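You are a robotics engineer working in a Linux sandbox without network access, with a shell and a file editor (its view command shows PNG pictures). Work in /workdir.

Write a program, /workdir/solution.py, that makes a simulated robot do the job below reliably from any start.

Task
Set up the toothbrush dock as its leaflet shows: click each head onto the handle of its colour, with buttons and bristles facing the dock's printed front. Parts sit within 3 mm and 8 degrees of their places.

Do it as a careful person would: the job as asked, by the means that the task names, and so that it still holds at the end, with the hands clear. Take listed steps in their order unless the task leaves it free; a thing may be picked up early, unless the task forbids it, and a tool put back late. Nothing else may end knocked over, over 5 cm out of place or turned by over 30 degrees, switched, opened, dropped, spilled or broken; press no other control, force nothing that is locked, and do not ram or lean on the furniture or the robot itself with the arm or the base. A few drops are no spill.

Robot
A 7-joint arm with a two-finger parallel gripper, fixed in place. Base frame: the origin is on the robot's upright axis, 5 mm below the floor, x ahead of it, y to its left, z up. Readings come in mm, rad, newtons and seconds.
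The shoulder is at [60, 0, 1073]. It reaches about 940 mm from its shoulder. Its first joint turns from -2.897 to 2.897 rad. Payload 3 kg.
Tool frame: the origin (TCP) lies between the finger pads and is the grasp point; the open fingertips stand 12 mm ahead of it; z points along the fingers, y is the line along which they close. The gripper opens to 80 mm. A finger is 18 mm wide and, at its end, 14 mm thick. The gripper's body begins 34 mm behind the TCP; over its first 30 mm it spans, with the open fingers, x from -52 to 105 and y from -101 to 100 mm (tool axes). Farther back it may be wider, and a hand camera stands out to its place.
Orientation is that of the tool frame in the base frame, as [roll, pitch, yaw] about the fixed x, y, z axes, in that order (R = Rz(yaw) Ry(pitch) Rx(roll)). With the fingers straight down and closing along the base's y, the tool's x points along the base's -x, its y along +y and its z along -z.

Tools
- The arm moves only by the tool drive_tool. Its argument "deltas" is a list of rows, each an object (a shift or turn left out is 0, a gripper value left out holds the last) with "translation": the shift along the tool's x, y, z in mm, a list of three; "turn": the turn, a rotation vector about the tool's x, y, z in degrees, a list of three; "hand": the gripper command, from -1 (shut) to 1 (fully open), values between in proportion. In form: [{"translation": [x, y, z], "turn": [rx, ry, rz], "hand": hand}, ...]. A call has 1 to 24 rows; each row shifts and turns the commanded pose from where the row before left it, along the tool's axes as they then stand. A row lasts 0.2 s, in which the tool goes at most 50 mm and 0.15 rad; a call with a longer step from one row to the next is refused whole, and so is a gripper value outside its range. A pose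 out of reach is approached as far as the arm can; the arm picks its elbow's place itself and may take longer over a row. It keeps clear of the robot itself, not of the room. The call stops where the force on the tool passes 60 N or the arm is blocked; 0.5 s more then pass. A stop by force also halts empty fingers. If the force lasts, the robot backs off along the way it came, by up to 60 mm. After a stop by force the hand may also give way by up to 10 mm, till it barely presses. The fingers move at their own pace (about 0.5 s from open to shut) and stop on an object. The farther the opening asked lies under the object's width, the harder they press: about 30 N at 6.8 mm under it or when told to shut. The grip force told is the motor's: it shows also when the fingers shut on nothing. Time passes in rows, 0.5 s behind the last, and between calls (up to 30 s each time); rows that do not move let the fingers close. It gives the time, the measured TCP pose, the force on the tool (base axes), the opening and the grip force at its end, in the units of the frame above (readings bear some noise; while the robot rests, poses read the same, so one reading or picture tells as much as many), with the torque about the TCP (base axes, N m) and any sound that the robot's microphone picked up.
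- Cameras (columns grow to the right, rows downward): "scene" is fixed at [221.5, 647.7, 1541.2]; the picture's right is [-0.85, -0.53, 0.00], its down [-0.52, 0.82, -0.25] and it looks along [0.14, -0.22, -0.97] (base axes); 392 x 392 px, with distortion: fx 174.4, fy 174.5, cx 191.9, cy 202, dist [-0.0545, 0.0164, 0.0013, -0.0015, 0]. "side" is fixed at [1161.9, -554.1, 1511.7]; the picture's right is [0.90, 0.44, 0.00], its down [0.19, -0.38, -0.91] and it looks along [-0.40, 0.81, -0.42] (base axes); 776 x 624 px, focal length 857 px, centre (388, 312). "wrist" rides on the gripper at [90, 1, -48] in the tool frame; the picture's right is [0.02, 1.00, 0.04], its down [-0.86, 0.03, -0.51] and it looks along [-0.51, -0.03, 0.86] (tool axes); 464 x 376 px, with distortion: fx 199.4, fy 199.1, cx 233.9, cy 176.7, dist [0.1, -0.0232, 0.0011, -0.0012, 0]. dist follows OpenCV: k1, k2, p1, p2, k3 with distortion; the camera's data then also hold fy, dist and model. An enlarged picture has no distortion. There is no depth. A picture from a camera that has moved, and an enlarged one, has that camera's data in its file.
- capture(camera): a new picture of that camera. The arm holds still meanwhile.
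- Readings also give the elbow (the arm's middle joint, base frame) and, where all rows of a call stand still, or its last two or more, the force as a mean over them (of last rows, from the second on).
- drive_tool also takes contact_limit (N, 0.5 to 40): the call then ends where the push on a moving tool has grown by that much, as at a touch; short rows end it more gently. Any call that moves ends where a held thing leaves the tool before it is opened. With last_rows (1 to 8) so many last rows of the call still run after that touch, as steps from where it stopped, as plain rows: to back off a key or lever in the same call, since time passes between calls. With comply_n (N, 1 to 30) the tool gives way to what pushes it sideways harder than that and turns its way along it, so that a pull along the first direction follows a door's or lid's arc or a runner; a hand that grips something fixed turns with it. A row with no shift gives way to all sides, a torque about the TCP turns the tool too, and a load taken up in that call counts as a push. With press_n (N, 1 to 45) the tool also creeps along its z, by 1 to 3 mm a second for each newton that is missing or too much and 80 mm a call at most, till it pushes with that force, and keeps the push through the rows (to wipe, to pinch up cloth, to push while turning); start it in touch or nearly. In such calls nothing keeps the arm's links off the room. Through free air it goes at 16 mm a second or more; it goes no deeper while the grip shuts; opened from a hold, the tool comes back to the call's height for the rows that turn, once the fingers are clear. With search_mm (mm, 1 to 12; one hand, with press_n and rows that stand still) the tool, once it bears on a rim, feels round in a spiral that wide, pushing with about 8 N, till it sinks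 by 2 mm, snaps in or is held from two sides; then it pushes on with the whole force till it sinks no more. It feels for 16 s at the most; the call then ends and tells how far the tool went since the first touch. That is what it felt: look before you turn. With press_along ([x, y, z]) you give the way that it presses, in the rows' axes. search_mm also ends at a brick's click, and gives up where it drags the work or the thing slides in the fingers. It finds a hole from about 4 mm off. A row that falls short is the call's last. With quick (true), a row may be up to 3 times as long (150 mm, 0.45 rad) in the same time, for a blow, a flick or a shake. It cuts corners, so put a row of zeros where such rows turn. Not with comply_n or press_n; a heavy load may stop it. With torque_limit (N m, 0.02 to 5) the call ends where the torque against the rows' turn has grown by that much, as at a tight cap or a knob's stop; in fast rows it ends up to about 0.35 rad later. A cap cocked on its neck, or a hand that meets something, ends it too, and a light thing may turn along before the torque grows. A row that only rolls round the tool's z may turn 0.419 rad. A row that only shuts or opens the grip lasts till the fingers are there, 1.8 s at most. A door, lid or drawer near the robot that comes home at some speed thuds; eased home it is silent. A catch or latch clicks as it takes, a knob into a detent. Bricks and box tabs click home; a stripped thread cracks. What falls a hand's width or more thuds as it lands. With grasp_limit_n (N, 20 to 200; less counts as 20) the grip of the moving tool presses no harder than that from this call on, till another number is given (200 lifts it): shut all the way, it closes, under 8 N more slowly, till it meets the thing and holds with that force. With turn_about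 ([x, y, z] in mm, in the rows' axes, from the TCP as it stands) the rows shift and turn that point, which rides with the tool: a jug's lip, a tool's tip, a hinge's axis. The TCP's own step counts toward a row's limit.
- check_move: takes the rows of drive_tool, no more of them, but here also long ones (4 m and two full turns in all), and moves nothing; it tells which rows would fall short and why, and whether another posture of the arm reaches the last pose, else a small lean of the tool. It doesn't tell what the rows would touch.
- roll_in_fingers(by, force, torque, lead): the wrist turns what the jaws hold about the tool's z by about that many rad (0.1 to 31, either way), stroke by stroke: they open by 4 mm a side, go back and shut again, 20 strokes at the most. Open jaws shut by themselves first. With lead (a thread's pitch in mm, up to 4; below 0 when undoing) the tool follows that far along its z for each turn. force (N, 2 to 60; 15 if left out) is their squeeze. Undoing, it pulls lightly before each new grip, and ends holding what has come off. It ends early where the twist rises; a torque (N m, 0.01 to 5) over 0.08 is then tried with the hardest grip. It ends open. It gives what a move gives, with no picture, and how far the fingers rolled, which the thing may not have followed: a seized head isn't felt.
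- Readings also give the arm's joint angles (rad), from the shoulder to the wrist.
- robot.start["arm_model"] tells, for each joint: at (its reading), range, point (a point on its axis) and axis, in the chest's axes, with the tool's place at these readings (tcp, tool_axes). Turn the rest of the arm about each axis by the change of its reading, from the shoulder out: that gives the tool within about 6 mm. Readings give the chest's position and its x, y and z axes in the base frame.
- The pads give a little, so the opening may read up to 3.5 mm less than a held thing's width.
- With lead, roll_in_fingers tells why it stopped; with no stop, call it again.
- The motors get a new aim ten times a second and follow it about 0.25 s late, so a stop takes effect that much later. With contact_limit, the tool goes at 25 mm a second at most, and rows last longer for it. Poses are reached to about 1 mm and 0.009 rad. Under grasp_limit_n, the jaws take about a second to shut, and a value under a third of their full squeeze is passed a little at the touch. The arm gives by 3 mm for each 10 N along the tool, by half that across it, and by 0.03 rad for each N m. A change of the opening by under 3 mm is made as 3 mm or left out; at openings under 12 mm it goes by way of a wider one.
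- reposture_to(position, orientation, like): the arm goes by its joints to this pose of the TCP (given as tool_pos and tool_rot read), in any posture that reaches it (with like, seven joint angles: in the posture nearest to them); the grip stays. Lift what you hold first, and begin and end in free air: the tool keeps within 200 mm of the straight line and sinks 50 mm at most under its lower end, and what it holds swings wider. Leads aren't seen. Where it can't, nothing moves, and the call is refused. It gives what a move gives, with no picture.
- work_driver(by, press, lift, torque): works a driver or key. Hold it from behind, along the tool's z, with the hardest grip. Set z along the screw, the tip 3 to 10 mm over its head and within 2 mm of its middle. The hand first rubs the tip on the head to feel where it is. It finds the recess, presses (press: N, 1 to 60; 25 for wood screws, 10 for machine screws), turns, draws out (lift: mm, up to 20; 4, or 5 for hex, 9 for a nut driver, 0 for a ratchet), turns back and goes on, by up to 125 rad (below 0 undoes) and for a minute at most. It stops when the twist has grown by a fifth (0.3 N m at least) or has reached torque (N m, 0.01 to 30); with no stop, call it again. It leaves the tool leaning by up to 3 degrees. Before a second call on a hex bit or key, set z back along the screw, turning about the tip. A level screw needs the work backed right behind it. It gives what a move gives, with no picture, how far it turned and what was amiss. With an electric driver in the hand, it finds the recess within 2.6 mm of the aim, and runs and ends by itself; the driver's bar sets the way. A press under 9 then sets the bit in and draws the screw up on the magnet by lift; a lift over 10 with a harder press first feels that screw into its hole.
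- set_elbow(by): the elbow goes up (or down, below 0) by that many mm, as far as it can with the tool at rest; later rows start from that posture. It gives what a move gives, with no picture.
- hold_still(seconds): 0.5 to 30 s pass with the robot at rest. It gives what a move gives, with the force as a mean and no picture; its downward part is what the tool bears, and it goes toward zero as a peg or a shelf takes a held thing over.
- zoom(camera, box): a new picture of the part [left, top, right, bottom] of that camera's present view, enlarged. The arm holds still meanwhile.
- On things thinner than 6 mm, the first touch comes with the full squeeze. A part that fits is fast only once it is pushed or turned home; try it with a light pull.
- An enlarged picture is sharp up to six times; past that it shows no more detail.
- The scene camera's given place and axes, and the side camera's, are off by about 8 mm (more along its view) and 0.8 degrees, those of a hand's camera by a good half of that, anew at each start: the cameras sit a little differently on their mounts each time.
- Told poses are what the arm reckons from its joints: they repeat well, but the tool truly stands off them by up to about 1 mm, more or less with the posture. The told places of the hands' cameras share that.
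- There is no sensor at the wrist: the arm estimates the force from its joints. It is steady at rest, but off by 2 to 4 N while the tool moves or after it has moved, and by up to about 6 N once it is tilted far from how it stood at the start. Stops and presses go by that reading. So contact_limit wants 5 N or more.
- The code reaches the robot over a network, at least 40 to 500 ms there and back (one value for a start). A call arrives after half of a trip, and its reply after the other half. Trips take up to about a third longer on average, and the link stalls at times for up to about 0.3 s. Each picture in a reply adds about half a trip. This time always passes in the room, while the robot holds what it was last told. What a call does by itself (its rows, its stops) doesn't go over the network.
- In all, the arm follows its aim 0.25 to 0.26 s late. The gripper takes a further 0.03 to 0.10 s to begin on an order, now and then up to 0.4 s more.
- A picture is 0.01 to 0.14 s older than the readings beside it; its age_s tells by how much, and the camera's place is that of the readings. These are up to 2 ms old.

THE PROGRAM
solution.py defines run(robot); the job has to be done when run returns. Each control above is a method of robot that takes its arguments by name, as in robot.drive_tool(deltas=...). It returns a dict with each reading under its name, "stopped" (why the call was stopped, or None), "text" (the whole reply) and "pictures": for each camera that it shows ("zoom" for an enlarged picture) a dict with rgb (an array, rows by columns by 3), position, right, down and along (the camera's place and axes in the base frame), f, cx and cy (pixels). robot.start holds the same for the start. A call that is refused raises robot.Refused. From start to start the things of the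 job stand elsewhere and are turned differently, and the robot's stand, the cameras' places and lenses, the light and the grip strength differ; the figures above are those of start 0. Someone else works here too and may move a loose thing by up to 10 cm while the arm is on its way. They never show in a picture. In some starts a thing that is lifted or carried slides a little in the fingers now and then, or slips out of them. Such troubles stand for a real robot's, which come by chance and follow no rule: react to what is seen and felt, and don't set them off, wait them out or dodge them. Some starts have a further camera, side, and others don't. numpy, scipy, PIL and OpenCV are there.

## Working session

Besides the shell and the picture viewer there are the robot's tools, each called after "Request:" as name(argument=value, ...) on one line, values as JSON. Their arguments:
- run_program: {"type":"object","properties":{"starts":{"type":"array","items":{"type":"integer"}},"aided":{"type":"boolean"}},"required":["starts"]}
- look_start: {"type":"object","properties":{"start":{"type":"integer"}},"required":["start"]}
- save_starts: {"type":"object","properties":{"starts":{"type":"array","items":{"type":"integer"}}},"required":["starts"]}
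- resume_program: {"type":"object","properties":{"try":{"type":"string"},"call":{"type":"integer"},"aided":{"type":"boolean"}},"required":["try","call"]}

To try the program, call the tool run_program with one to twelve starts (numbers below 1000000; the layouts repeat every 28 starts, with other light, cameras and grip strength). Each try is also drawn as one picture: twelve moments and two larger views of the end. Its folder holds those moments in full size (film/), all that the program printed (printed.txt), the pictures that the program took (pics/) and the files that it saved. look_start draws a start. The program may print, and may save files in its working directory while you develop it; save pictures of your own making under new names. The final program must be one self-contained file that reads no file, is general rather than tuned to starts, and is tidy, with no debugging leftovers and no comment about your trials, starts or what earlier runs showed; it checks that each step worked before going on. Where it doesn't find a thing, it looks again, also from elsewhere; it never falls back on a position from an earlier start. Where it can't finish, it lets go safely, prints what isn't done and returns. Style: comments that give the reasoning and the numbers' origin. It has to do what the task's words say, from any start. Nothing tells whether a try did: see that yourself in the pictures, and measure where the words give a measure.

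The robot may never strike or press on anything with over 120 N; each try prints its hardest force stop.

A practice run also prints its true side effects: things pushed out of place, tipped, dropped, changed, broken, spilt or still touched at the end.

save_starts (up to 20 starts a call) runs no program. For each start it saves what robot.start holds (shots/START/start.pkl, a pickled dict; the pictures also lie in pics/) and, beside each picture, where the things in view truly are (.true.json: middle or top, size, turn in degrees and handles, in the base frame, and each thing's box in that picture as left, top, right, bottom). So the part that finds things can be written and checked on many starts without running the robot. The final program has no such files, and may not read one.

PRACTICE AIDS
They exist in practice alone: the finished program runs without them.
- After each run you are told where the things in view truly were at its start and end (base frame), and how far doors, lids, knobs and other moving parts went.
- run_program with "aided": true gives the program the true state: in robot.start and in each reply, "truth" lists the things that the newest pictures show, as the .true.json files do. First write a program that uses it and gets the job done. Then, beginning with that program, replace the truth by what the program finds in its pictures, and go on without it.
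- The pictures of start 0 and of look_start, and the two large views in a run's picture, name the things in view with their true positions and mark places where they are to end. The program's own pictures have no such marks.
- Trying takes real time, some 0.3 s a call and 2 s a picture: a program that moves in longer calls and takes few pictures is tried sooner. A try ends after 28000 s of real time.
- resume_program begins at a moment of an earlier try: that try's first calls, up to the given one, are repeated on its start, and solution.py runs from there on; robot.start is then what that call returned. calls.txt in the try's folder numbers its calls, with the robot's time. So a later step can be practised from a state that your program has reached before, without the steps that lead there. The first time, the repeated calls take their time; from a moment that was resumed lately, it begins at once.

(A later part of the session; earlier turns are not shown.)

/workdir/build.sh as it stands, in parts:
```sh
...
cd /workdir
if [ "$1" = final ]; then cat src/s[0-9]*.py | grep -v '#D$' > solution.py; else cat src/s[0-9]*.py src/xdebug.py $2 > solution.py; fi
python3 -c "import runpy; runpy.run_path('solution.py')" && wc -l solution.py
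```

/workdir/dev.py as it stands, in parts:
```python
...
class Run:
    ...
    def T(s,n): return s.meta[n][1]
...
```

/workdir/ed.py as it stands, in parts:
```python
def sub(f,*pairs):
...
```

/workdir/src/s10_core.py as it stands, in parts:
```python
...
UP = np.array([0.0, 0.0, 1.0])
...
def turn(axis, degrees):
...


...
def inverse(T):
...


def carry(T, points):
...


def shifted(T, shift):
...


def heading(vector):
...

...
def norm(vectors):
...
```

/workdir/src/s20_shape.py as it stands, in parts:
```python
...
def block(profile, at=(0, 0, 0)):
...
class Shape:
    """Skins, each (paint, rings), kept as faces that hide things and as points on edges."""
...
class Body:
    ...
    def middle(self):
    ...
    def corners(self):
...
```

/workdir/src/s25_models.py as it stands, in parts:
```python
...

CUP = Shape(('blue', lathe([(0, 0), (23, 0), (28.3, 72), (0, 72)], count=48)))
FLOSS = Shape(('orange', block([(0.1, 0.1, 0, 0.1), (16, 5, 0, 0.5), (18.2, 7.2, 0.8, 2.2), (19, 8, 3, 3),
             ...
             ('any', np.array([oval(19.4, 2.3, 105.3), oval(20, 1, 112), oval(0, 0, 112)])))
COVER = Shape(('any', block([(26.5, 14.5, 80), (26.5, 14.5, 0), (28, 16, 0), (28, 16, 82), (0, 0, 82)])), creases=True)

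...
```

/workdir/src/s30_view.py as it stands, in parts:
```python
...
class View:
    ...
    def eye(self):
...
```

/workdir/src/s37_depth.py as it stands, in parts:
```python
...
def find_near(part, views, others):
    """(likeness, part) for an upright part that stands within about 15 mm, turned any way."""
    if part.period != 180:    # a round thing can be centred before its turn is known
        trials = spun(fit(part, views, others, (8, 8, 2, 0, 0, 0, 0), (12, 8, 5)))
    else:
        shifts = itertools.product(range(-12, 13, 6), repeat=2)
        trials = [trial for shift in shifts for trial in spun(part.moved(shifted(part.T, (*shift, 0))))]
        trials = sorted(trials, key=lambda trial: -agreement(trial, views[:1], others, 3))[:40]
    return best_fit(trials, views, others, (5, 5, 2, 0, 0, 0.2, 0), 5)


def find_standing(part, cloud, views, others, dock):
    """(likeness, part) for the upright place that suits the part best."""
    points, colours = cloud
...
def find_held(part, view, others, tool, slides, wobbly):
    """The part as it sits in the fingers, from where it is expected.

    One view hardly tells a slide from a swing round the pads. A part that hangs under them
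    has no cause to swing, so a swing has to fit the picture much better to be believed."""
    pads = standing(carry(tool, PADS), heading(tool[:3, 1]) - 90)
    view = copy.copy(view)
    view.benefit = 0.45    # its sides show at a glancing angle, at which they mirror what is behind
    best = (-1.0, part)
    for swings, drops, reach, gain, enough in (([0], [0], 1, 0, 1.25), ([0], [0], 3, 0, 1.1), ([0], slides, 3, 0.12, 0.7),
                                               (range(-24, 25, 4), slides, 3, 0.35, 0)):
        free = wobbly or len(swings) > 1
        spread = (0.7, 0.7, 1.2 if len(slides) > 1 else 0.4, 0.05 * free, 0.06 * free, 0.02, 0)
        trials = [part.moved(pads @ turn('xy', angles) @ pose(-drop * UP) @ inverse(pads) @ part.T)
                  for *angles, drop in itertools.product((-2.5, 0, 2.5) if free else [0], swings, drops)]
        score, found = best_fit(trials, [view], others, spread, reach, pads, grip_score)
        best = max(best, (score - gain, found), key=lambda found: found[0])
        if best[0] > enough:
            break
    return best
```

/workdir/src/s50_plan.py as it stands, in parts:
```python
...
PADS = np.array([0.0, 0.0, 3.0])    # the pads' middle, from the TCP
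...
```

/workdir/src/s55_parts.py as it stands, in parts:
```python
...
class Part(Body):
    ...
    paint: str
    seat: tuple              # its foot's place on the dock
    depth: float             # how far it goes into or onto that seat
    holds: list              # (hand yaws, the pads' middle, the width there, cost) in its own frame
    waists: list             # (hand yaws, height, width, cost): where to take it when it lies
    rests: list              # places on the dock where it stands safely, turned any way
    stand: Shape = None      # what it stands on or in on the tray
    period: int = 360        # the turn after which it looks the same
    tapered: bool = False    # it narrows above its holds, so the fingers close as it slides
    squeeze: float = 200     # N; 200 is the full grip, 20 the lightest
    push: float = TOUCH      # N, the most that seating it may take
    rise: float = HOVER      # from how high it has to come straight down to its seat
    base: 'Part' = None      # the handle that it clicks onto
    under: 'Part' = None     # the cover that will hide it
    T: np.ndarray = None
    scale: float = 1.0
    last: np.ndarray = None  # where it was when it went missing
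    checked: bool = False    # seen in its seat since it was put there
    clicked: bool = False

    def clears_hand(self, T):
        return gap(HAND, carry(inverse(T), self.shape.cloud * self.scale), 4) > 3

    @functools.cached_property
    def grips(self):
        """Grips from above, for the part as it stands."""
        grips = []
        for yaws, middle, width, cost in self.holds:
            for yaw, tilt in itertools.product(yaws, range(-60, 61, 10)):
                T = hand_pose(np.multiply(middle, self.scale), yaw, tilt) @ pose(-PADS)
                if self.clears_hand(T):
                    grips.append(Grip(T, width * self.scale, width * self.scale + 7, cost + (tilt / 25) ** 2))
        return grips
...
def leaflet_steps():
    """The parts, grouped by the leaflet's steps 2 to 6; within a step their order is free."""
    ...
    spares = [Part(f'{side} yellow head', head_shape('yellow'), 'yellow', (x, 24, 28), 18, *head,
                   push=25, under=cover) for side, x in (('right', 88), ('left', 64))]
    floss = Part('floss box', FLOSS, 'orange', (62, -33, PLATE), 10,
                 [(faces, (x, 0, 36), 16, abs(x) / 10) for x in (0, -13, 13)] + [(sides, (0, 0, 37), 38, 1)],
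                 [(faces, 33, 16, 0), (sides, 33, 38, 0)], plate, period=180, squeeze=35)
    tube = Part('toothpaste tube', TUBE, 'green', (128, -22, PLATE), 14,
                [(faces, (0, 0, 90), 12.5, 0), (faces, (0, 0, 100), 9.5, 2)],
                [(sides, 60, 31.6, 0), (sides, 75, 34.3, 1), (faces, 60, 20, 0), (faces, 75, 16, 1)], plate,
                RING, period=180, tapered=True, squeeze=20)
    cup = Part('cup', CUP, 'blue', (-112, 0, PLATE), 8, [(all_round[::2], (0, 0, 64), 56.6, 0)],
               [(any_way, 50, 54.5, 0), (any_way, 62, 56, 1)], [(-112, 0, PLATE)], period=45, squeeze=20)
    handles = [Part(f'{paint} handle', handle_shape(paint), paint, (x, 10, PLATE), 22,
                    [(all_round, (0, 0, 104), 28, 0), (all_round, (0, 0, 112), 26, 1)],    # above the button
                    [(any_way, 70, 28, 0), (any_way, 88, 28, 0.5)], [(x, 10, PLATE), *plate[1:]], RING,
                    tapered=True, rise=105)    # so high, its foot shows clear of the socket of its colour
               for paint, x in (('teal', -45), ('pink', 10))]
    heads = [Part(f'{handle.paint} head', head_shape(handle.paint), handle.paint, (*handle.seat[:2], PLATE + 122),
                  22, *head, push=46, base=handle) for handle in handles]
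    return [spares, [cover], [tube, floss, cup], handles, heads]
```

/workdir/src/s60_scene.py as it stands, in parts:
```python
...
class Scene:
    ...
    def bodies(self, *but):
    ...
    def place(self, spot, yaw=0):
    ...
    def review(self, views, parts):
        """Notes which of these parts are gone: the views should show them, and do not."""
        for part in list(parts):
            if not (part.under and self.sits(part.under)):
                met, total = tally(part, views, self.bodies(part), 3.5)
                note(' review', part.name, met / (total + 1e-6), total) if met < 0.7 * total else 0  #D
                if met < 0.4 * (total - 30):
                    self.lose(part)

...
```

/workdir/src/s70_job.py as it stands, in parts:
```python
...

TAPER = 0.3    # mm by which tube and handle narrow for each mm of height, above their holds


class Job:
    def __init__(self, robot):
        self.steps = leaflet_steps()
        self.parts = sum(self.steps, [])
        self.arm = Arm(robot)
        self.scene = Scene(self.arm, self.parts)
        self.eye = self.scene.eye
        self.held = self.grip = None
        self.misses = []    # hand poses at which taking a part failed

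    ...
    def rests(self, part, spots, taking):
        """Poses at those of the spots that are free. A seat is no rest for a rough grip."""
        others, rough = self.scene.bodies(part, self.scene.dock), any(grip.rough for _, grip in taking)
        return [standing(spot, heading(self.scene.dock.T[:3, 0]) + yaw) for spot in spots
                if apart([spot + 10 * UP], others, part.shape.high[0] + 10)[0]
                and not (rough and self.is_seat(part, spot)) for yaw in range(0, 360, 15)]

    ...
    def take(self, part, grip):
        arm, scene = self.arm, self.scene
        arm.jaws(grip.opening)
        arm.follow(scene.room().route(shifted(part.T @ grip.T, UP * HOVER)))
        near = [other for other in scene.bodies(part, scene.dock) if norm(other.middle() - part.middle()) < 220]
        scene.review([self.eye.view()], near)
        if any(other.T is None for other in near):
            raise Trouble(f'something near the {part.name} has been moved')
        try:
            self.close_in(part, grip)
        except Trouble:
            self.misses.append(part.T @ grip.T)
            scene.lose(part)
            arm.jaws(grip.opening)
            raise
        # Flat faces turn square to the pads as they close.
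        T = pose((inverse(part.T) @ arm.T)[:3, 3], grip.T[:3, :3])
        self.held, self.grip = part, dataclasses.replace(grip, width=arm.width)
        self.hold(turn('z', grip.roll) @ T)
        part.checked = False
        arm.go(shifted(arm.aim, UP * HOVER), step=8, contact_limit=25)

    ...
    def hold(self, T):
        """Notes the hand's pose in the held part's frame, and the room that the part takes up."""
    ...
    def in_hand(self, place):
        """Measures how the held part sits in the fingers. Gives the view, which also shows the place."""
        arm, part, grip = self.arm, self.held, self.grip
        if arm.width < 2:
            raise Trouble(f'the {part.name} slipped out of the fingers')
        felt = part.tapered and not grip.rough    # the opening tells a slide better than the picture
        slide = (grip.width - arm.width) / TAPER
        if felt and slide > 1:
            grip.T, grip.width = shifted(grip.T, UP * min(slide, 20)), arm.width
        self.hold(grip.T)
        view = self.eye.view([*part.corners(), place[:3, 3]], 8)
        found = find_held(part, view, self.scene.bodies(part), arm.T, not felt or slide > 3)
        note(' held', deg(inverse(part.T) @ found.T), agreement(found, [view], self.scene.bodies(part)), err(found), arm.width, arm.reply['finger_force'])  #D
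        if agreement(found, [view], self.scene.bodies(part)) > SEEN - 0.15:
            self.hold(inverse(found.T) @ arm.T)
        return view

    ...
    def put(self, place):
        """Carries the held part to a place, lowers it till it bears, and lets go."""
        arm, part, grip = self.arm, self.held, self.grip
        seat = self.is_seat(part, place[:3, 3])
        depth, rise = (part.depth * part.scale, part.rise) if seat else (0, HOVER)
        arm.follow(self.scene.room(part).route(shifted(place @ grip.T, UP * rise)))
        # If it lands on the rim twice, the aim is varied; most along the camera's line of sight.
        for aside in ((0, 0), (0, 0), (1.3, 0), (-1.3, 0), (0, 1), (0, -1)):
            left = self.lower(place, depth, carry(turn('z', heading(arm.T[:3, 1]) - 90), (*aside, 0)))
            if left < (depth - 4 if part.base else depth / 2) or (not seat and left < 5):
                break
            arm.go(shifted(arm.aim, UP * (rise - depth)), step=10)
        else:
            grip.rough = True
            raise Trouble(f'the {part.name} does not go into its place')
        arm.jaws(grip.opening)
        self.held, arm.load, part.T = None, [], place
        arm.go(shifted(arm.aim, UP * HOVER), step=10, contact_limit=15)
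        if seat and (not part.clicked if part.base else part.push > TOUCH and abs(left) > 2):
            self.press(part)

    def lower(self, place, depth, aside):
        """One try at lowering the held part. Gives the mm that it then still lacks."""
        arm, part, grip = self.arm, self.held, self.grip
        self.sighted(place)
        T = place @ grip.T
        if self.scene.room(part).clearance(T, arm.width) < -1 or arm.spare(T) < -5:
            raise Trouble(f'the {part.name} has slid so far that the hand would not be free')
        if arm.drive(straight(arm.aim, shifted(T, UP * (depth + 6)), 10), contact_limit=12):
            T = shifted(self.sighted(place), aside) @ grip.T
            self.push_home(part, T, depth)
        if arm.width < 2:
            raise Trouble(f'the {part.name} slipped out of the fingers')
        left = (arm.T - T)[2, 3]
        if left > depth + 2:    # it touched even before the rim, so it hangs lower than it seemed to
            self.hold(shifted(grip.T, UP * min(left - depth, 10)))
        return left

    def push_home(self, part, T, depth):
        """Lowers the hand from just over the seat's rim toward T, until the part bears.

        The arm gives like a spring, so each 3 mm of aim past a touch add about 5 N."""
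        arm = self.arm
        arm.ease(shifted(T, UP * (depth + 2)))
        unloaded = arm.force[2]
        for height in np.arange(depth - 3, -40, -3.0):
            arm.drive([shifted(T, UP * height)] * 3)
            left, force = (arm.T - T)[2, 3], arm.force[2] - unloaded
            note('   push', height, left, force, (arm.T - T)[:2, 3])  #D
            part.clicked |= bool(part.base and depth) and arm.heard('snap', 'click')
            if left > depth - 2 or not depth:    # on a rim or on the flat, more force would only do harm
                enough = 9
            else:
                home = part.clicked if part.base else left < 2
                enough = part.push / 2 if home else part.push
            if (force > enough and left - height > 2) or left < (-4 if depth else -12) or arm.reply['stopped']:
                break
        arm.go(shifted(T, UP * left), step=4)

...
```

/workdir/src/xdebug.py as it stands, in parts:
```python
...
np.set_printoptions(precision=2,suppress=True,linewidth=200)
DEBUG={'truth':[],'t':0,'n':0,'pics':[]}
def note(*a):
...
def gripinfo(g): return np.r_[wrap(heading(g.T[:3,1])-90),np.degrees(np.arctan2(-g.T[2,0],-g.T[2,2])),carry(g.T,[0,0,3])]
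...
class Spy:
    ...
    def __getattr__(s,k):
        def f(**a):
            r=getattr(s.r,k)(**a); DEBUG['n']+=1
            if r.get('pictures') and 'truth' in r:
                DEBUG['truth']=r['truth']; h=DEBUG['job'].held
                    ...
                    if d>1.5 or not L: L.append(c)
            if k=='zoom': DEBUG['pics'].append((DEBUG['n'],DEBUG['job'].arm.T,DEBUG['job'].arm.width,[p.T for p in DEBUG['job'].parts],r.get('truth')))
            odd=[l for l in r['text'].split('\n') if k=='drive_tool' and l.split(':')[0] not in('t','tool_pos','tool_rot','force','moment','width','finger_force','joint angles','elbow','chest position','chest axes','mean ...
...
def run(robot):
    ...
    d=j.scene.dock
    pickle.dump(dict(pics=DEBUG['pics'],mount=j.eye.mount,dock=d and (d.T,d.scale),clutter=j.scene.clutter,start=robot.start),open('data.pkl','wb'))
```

View /workdir/v/a.png

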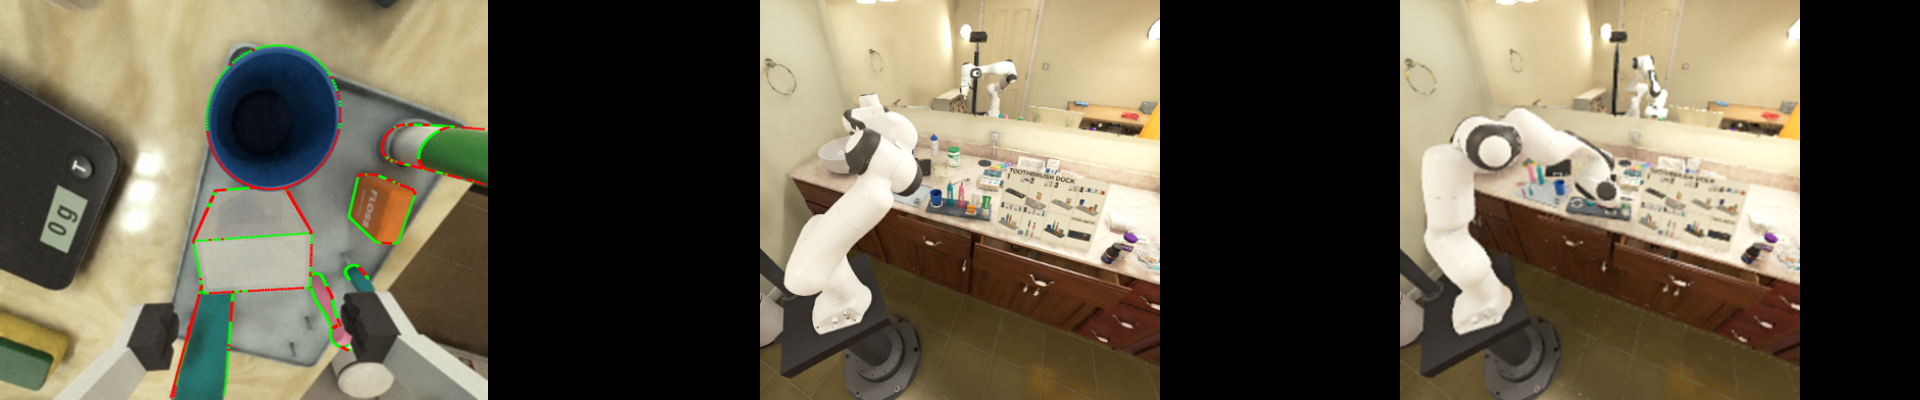

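```bash
cd /workdir && python3 - <<'EOF'
from ed import sub
sub('s25_models.py',"(0, 0), (23, 0), (28.3, 72)","(0, 0), (24, 0), (28.3, 72)",
"COVER = Shape(('any', block([(26.5, 14.5, 80), (26.5, 14.5, 0), (28, 16, 0), (28, 16, 82), (0, 0, 82)])), creases=True)",
"COVER = Shape(('any', block([(26.4, 14.4, 79.5), (26.4, 14.4, 0), (27.9, 15.9, 0), (27.9, 15.9, 81.5), (0, 0, 81.5)])),\n              creases=True)")
sub('s37_depth.py',"    view.benefit = 0.45    # its sides show at a glancing angle, at which they mirror what is behind\n",
"    view.benefit = 0 if wobbly else 0.45    # broad sides, seen at a glancing angle, mirror what is behind\n",
"            break\n    return best\n\n\ndef grip_score","            break\n    return best \n\n\ndef grip_score",
"        if best[0] > enough:\n            break\n    return best\n","        if best[0] > enough:\n            break\n    return best[1]\n",
"return best \n","return best\n")
sub('s55_parts.py',"    tapered: bool = False    # it narrows above its holds, so the fingers close as it slides\n","",
"period=180, tapered=True, squeeze=20","period=180, squeeze=20","                    tapered=True, rise","                    rise",
"[(all_round, (0, 0, 104), 28, 0), (all_round, (0, 0, 112), 26, 1)],    # above the button",
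"# As low as the shaft lets the hand come, for higher up it tapers ever more.\n                    [(all_round, (0, 0, z), 27, (z - 104) / 4) for z in (104, 107, 109, 111, 113)],",
"    @functools.cached_property\n",'''    def girth(self, T):
        """Its width between the pads of a hand at T."""
        x, y, z = (carry(inverse(T), self.shape.points * self.scale) - PADS).T
        return 2 * np.max(abs(y[(abs(x) < 9) & (abs(z) < 9)]), initial=0)

    def slides(self, T, narrowing):
        """The slides down through the pads that would let the fingers close by so much, likeliest first.

        Where the part tapers, this tells a slide better than a picture does."""
        misses = np.array([abs(self.girth(T) - self.girth(shifted(T, UP * slide)) - narrowing) for slide in range(45)])
        fitting = np.flatnonzero(misses < 0.3 + 0.15 * narrowing)
        if not len(fitting):
            return np.arange(0, 13, 3)
        return fitting[::3][:8] if len(fitting) > 7 else np.array([misses.argmin()])

    @functools.cached_property
''')
sub('s60_scene.py',"if met < 0.4 * (total - 30):","if met < 0.4 * (total - 70):    # a sliver may be hidden by something unknown")
sub('s70_job.py',"TAPER = 0.3    # mm by which tube and handle narrow for each mm of height, above their holds\n\n\n","",
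"        self.misses = []",
"        self.expected = None    # the hand's pose in the held part's frame, as far as it is known without looking\n        self.slides = [0]       # by how many mm the part may have slid from there\n        self.misses = []",
"if norm(other.middle() - part.middle()) < 220]","\n                if norm(other.middle() - part.middle()) < 220 and other.last is None]",
"scene.dock) \n","scene.dock)\n",
"        self.hold(turn('z', grip.roll) @ T)\n","        self.expected = turn('z', grip.roll) @ T\n        self.slides = part.slides(self.expected, 0)\n        self.hold(self.expected)\n",
("        felt = part.tapered","        note(' held'"),
'''        if grip.width - arm.width > 0.3:
            slides = part.slides(self.expected, grip.width - arm.width)
            self.expected, self.slides, grip.width = shifted(self.expected, UP * slides[0]), slides - slides[0], arm.width
        self.hold(self.expected)
        view = self.eye.view([*part.corners(), place[:3, 3]], 8)
        found = find_held(part, view, self.scene.bodies(part), arm.T, self.slides, bool(part.stand) or grip.rough)
''',
"((0, 0), (0, 0), (1.3, 0), (-1.3, 0), (0, 1), (0, -1))","(0, 0, 1.3, -1.3)",
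"carry(turn('z', heading(arm.T[:3, 1]) - 90), (*aside, 0)))","aside * np.cross(arm.T[:3, 1], UP))",
"the aim is varied; most along the camera's line of sight.","the aim is varied along the camera's line of sight.",
("        if left > depth + 2:","        return left"),
'''        if left > max(0.8 * depth, 3):    # it stands on the rim, which tells how low it truly hangs
            self.expected[2, 3], self.slides = grip.T[2, 3] + min(left - depth, 10), [0]
''',
"if left > depth - 2 or not depth:","if left > 0.8 * depth or not depth:")
sub('xdebug.py',"            if k=='zoom': DEBUG","            if 'joint angles' in r: DEBUG['q'].append((DEBUG['n'],r['joint angles'],r['tool_pos'],r['tool_rot'],r['elbow'],r['width']))\n            if k=='zoom': DEBUG",
"'pics':[]}","'pics':[],'q':[]}","dict(pics=DEBUG['pics'],","dict(q=DEBUG['q'],pics=DEBUG['pics'],")
EOF
cat > /tmp/k.py <<'EOF'
exec(open('/workdir/dev.py').read())
for p in sum(leaflet_steps(),[])[1:7]:
    for sc in (.93,1.07):
        p.scale=sc; p.__dict__.pop('grips',None)
        G=sorted(p.grips,key=lambda g:g.cost)
        for g in (G[0],[g for g in G if abs(gripinfo(g)[0])%180>80 or g is G[-1]][0]):
            note(p.name,gripinfo(g),p.girth(g.T),*[p.slides(g.T,n).tolist() for n in (0,.5,1,3,7,18)])
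EOF
python3 /tmp/k.py
```

```text
left yellow head [0.0 0.0 0.0 -2.7 54.9] 11.90 [0, 3, 6, 9, 12] [15] [15] [0, 3, 6, 9, 12] [0, 3, 6, 9, 12] [0, 3, 6, 9, 12]
left yellow head [90.0 0.0 0.0 0.0 54.9] 12.09 [0, 3, 6, 9] [11] [12] [14] [15] [0, 3, 6, 9, 12]
left yellow head [0.0 0.0 0.0 -3.1 63.1] 13.70 [0, 3, 6, 9, 12, 15] [16] [16] [0, 3, 6, 9, 12] [0, 3, 6, 9, 12] [0, 3, 6, 9, 12]
left yellow head [90.0 0.0 0.0 0.0 63.1] 13.91 [0, 3, 6, 9] [11] [12] [14] [16] [0, 3, 6, 9, 12]
cover [0.0 0.0 0.0 0.0 68.8] 29.57 [0, 3, 6, 9, 12, 15] [0, 3, 6, 9, 12] [0, 3, 6, 9, 12] [0, 3, 6, 9, 12] [0, 3, 6, 9, 12] [0, 3, 6, 9, 12]
cover [90.0 0.0 0.0 0.0 68.8] 51.89 [0, 3, 6, 9, 12, 15] [0, 3, 6, 9, 12] [0, 3, 6, 9, 12] [0, 3, 6, 9, 12] [0, 3, 6, 9, 12] [0, 3, 6, 9, 12]
cover [0.0 0.0 0.0 0.0 79.2] 34.03 [0, 3, 6, 9, 12, 15] [0, 3, 6, 9, 12] [0, 3, 6, 9, 12] [0, 3, 6, 9, 12] [0, 3, 6, 9, 12] [0, 3, 6, 9, 12]
cover [90.0 0.0 0.0 0.0 79.2] 59.71 [0, 3, 6, 9, 12, 15] [0, 3, 6, 9, 12] [0, 3, 6, 9, 12] [0, 3, 6, 9, 12] [0, 3, 6, 9, 12] [0, 3, 6, 9, 12]
toothpaste tube [0.0 0.0 0.0 0.0 83.7] 10.95 [0] [2] [3] [10] [19, 22, 25] [0, 3, 6, 9, 12]
toothpaste tube [-180.0 60.0 0.0 0.0 93.0] 9.15 [0] [1] [4] [10] [22] [0, 3, 6, 9, 12]
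toothpaste tube [0.0 0.0 0.0 0.0 96.3] 12.13 [0] [2] [3] [10] [20, 23, 26] [0, 3, 6, 9, 12]
toothpaste tube [-180.0 60.0 0.0 0.0 107.0] 9.62 [0] [2] [3] [10] [22] [0, 3, 6, 9, 12]
floss box [0.0 0.0 0.0 0.0 33.5] 14.88 [0, 3, 6, 9, 12] [0, 3, 6, 9, 12] [0, 3, 6, 9, 12] [0, 3, 6, 9, 12] [0, 3, 6, 9, 12] [0, 3, 6, 9, 12]
floss box [90.0 0.0 0.0 0.0 34.4] 35.34 [0, 3, 6, 9, 12] [13] [14] [0, 3, 6, 9, 12] [0, 3, 6, 9, 12] [0, 3, 6, 9, 12]
floss box [0.0 0.0 0.0 0.0 38.5] 17.12 [0, 3, 6, 9, 12] [0, 3, 6, 9, 12] [0, 3, 6, 9, 12] [0, 3, 6, 9, 12] [17] [18, 21, 24, 27, 30, 33, 36, 39]
floss box [90.0 0.0 0.0 0.0 39.6] 40.66 [0, 3, 6, 9, 12] [0, 3, 6, 9, 12] [14] [0, 3, 6, 9, 12] [0, 3, 6, 9, 12] [0, 3, 6, 9, 12]
cup [0.0 0.0 0.0 0.0 59.5] 52.56 [0, 3, 6, 9, 12, 15] [0, 3, 6, 9, 12] [0, 3, 6, 9, 12] [0, 3, 6, 9, 12] [0, 3, 6, 9, 12] [0, 3, 6, 9, 12]
cup [90.0 0.0 0.0 0.0 59.5] 52.56 [0, 3, 6, 9, 12, 15] [0, 3, 6, 9, 12] [0, 3, 6, 9, 12] [0, 3, 6, 9, 12] [0, 3, 6, 9, 12] [0, 3, 6, 9, 12]
cup [0.0 0.0 0.0 0.0 68.5] 60.48 [0, 3, 6, 9, 12, 15] [0, 3, 6, 9, 12] [0, 3, 6, 9, 12] [0, 3, 6, 9, 12] [0, 3, 6, 9, 12] [0, 3, 6, 9, 12]
cup [90.0 0.0 0.0 0.0 68.5] 60.48 [0, 3, 6, 9, 12, 15] [0, 3, 6, 9, 12] [0, 3, 6, 9, 12] [0, 3, 6, 9, 12] [0, 3, 6, 9, 12] [0, 3, 6, 9, 12]
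teal handle [0.0 10.0 0.0 0.0 99.5] 25.27 [0] [3] [5] [12] [19] [24, 27, 30, 33, 36, 39]
teal handle [90.0 -10.0 0.0 0.0 99.5] 25.27 [0] [3] [5] [12] [19] [24, 27, 30, 33, 36, 39]
teal handle [0.0 0.0 0.0 0.0 120.9] 27.29 [0] [2] [4] [6] [14] [0, 3, 6, 9, 12]
teal handle [90.0 0.0 0.0 0.0 120.9] 27.29 [0] [2] [4] [6] [14] [0, 3, 6, 9, 12]
```

```bash
cd /workdir && ls && wc -l src/*.py && cat build.sh && cat src/s10_core.py src/s20_shape.py src/s25_models.py
```

```text
build.sh
dev.py
ed.py
jd.py
lay.py
lg.py
mont.py
ov.py
pics
runs
shots
solution.py
src
start0
v
   75 src/s10_core.py
  102 src/s20_shape.py
   71 src/s25_models.py
  204 src/s30_view.py
   60 src/s35_find.py
  165 src/s37_depth.py
  150 src/s40_arm.py
   47 src/s45_eye.py
  139 src/s50_plan.py
  109 src/s55_parts.py
  224 src/s60_scene.py
  289 src/s70_job.py
   19 src/x1.py
   31 src/x2.py
   65 src/x3.py
   30 src/x4.py
    9 src/x5.py
   33 src/xbase.py
   45 src/xdebug.py
 1867 total
#!/bin/bash
# ./build.sh dev | final
cd /workdir
if [ "$1" = final ]; then cat src/s[0-9]*.py | grep -v '#D$' > solution.py; else cat src/s[0-9]*.py src/xdebug.py $2 > solution.py; fi
python3 -c "import runpy; runpy.run_path('solution.py')" && wc -l solution.py
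import copy
import dataclasses
import functools
import itertools

import cv2
import numpy as np
from scipy.spatial import cKDTree
from scipy.spatial.transform import Rotation

UP = np.array([0.0, 0.0, 1.0])


# ----------------------------------------------------------------------------
# Poses: 4 x 4 matrices, in mm
# ----------------------------------------------------------------------------

def pose(place=(0, 0, 0), axes=None):
    T = np.eye(4)
    T[:3, 3] = place
    if axes is not None:
        T[:3, :3] = axes
    return T


def turn(axis, degrees):
    return pose(axes=Rotation.from_euler(axis, degrees, degrees=True).as_matrix())


def standing(place, yaw):
    return pose(place) @ turn('z', yaw)


def twist(six):
    """The pose given by a shift and a rotation vector."""
    return pose(six[:3], Rotation.from_rotvec(six[3:6]).as_matrix())


def untwist(T):
    return np.r_[T[:3, 3], Rotation.from_matrix(T[:3, :3]).as_rotvec()]


def inverse(T):
    return pose(-T[:3, :3].T @ T[:3, 3], T[:3, :3].T)


def carry(T, points):
    return np.asarray(points, float) @ T[:3, :3].T + T[:3, 3]


def shifted(T, shift):
    return pose(shift) @ T


def heading(vector):
    return np.degrees(np.arctan2(vector[1], vector[0]))


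def wrap(degrees, period=360.0):
    return (degrees + period / 2) % period - period / 2


def lean(T):
    """Degrees between a pose's z and the upright."""
    return np.degrees(np.arccos(np.clip(T[2, 2], -1, 1)))


def norm(vectors):
    return np.linalg.norm(vectors, axis=-1)


def unit(vectors):
    return vectors / np.maximum(norm(vectors), 1e-9)[..., None]


# ----------------------------------------------------------------------------
# Shapes: skins stretched over rings of points
# ----------------------------------------------------------------------------

def oval(rx, ry, z, count=32):
    angle = np.arange(count) * 2 * np.pi / count
    return np.c_[rx * np.cos(angle), ry * np.sin(angle), np.full(count, float(z))]


def oblong(hx, hy, z, corner=0.0):
    """A rectangle by its half sizes, with corners of the given radius."""
    steps = (0, 30, 60, 90) if corner else (0,)
    return np.array([[sx * (hx - corner) + corner * np.cos(np.radians(90 * k + a)),
                      sy * (hy - corner) + corner * np.sin(np.radians(90 * k + a)), z]
                     for k, (sx, sy) in enumerate(((1, 1), (-1, 1), (-1, -1), (1, -1)))
                     for a in steps])


def lathe(profile, at=(0, 0, 0), count=32):
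    """Rings of a round thing from (radius, height) pairs: up the outside, then inward."""
    return np.array([oval(r, r, z, count) for r, z in profile]) + at


def block(profile, at=(0, 0, 0)):
    return np.array([oblong(*level) for level in profile]) + at


def spread_over(quad, spacing=3.0):
    a, b, c, d = quad
    across, along = (int(max(norm(u), norm(v)) / spacing) + 2 for u, v in ((b - a, c - d), (d - a, c - b)))
    return np.linspace(np.linspace(a, b, across), np.linspace(d, c, across), along).reshape(-1, 3)


def thinned(points, cell):
    return points[np.unique(np.round(points / cell), axis=0, return_index=True)[1]]


class Shape:
    """Skins, each (paint, rings), kept as faces that hide things and as points on edges."""

    def __init__(self, *skins, spacing=1.5, creases=False, front=()):
        self.front = np.reshape(front, (-1, 3))    # points on the white mark that tells the front
        quads, marks = [], []
        for paint, rings in skins:
            ahead = np.roll(rings, -1, axis=1)
            normal = unit(np.cross(ahead[1:] - rings[:-1], rings[1:] - ahead[:-1]))
            quads.append(np.stack([rings[:-1], ahead[:-1], ahead[1:], rings[1:]], 2).reshape(-1, 4, 3))
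            # Past an open end there is no face; the end itself is a border of the paint.
            nothing = np.zeros_like(normal[:1])
            below, above = np.r_[nothing, normal], np.r_[normal, nothing]
            outward = below + above
            outward[0], outward[-1] = rings[0] - rings[1], rings[-1] - rings[-2]
            beside = np.roll(normal, 1, axis=1)
            for edges in ((rings, ahead, below, above, outward),
                          (rings[:-1], rings[1:], beside, normal, beside + normal)):
                a, b, one, other, out = (e.reshape(-1, 3) for e in edges)
                count = np.ceil(norm(b - a) / spacing - 0.05).astype(int)
                k = np.repeat(np.arange(len(a)), count)
                share = (np.arange(len(k)) - (np.cumsum(count) - count)[k] + 0.5) / count[k]
                marks.append((a[k] + share[:, None] * (b - a)[k], unit(b - a)[k], one[k], other[k],
                              unit(out)[k], np.full(len(k), paint, object)))
        self.quads = np.concatenate(quads)
        self.points, self.along, self.one, self.other, self.outward, self.paint = (
            np.concatenate(column) for column in zip(*marks))
        self.crease = (np.sum(self.one * self.other, 1) < 0.5) & creases
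        self.low, self.high = self.points.min(0), self.points.max(0)
        self.cloud = thinned(np.concatenate([self.points, *map(spread_over, self.quads)]), 3)

    def outline(self, eye):
        """Indices of the edge points that show as a contour from eye (own frame)."""
        sight = eye - self.points
        one, other = np.sum(sight * self.one, 1) > 0, np.sum(sight * self.other, 1) > 0
        return np.flatnonzero((one != other) | (one & self.crease))


class Body:
    """A shape at a pose and a scale."""

    def __init__(self, shape, T=None, scale=1.0):
        self.shape, self.T, self.scale = shape, T, scale

    def at(self, points):
        return carry(self.T, np.asarray(points, float) * self.scale)

    def own(self, points):
        return carry(inverse(self.T), points) / self.scale

    def moved(self, T, growth=0.0):
        twin = copy.copy(self)
        twin.T, twin.scale = T, self.scale * (1 + growth)
        return twin

    def cloud(self):
        return self.at(self.shape.cloud)

    def middle(self):
        return self.at((self.shape.low + self.shape.high) / 2)

    def corners(self):
        return self.at(list(itertools.product(*zip(self.shape.low, self.shape.high))))


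# ----------------------------------------------------------------------------
# The product, measured from enlarged pictures for a dock 310 mm long. The whole
# set shares one scale, which is measured anew in each run. Every frame has its
# origin under the thing's middle, z up, and the front toward -y.
# ----------------------------------------------------------------------------

PLATE = 20.0       # the dock's top
TRAY_FLOOR = 4.0   # the tray's floor over the counter


def collar(x, y, inner, outer, top, foot=PLATE):
    return lathe([(outer, foot), (outer, top - 0.6), (outer - 0.6, top), (inner + 0.6, top),
                  (inner, top - 0.6), (inner, foot)], (x, y, 0), 48)


def facing_front(profile, height):
    """Rings of a round thing whose axis points to the front at this height."""
    return carry(pose((0, 0, height)) @ turn('x', 90), lathe(profile, count=24))


DOCK = Shape(
    ('unused', block([(155, 55, 0), (155, 55, PLATE), (0, 0, PLATE)])),
    ('light', collar(-112, 0, 25.5, 29.5, 28)),
    ('teal', collar(-45, 10, 14.7, 19, 42)),
    ('pink', collar(10, 10, 14.7, 19, 42)),
    ('light', collar(128, -22, 13.7, 17, 34)),
    ('light', block([(23.8, 12.8, PLATE), (23.8, 12.8, 29.2), (23, 12, 30), (20.6, 9.6, 30),
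                     (19.8, 8.8, 29.2), (19.8, 8.8, PLATE)], (62, -33, 0))),
    ('light', block([(24.9, 12.9, PLATE), (24.9, 12.9, 26.5), (23.9, 11.9, 28), (0, 0, 28)], (76, 24, 0))),
    *[('any', lathe([(2.35, 28), (2.35, 44), (1.2, 46), (0, 46)], (x, 24, 0), 16)) for x in (64, 88)],
    spacing=3)

# What holds the heads, and the handles and the tube, upright on the tray.
PEG = Shape(('unused', lathe([(2.4, 0), (2.4, 18), (0, 18)], count=8)))
RING = Shape(('unused', collar(0, 0, 14.7, 18, 11, 0)), spacing=3)


def head_shape(paint):
    return Shape(
        (paint, lathe([(0, 0), (6.9, 0), (7, 24), (3.6, 42), (3.2, 55)])),
        (paint, facing_front([(0, -3.5), (5.3, -3.5), (6.5, -2), (6.5, 2.7), (0, 2.7)], 60)),
        ('any', facing_front([(5.4, 2.7), (5.4, 9.3), (0, 9.3)], 60)),
        spacing=1, front=[(x, y, 60 + z) for x, z in ((-4.5, 0), (-3, 3.5), (0, 4.5), (3, 3.5), (4.5, 0))
                          for y in (-5.5, -8)])


def handle_shape(paint):
    return Shape(
        (paint, lathe([(0, 0), (12.5, 0), (14, 2), (14, 95), (12.5, 108), (9, 121), (8, 122), (0, 122)])),
        ('any', lathe([(2.5, 122), (2.5, 141.5), (1.2, 144), (0, 144)], count=16)),
        ('any', carry(pose((0, 0, 68)) @ turn('x', 90), block([(5, 22, 13), (5, 22, 14.6), (0, 0, 14.6)]))),
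        front=[(x, -14.6, z) for x in (-3, 0, 3) for z in (52, 60, 68)])


CUP = Shape(('blue', lathe([(0, 0), (24, 0), (28.3, 72), (0, 72)], count=48)))
FLOSS = Shape(('orange', block([(0.1, 0.1, 0, 0.1), (16, 5, 0, 0.5), (18.2, 7.2, 0.8, 2.2), (19, 8, 3, 3),
                                (19, 8, 41, 3), (18.2, 7.2, 43.2, 2.2), (16, 5, 44, 0.5), (0.1, 0.1, 44, 0.1)])),
              front=list(itertools.product(range(-13, 14, 2), (-8, 8), (26, 30.5))))
TUBE = Shape(('any', np.array([oval(0, 0, 0), oval(13, 13, 0), oval(13.2, 13, 20), oval(13.8, 12, 38.4)])),
             ('green', np.array([oval(13.8, 12, 38.4), oval(16.9, 7.3, 72), oval(19.4, 2.3, 105.3)])),
             ('any', np.array([oval(19.4, 2.3, 105.3), oval(20, 1, 112), oval(0, 0, 112)])))
COVER = Shape(('any', block([(26.4, 14.4, 79.5), (26.4, 14.4, 0), (27.9, 15.9, 0), (27.9, 15.9, 81.5), (0, 0, 81.5)])),
              creases=True)

# A finger with its pad's face at y = 0, in the tool's axes; a little oversize, since it
# serves to mask what the finger hides.
FINGER = Shape(('unused', np.array([oblong(hx, (y1 - y0) / 2, z) + (0, (y0 + y1) / 2, 0) for hx, y0, y1, z in (
    (12, 7, 27, -34), (12, 7, 27, -22), (12, 15, 27, -21.9), (10.5, 8, 17, -7.1), (10, -0.8, 16, -7),
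    (10, -0.8, 16, 13), (0, 8, 8, 13))])), spacing=20)
```

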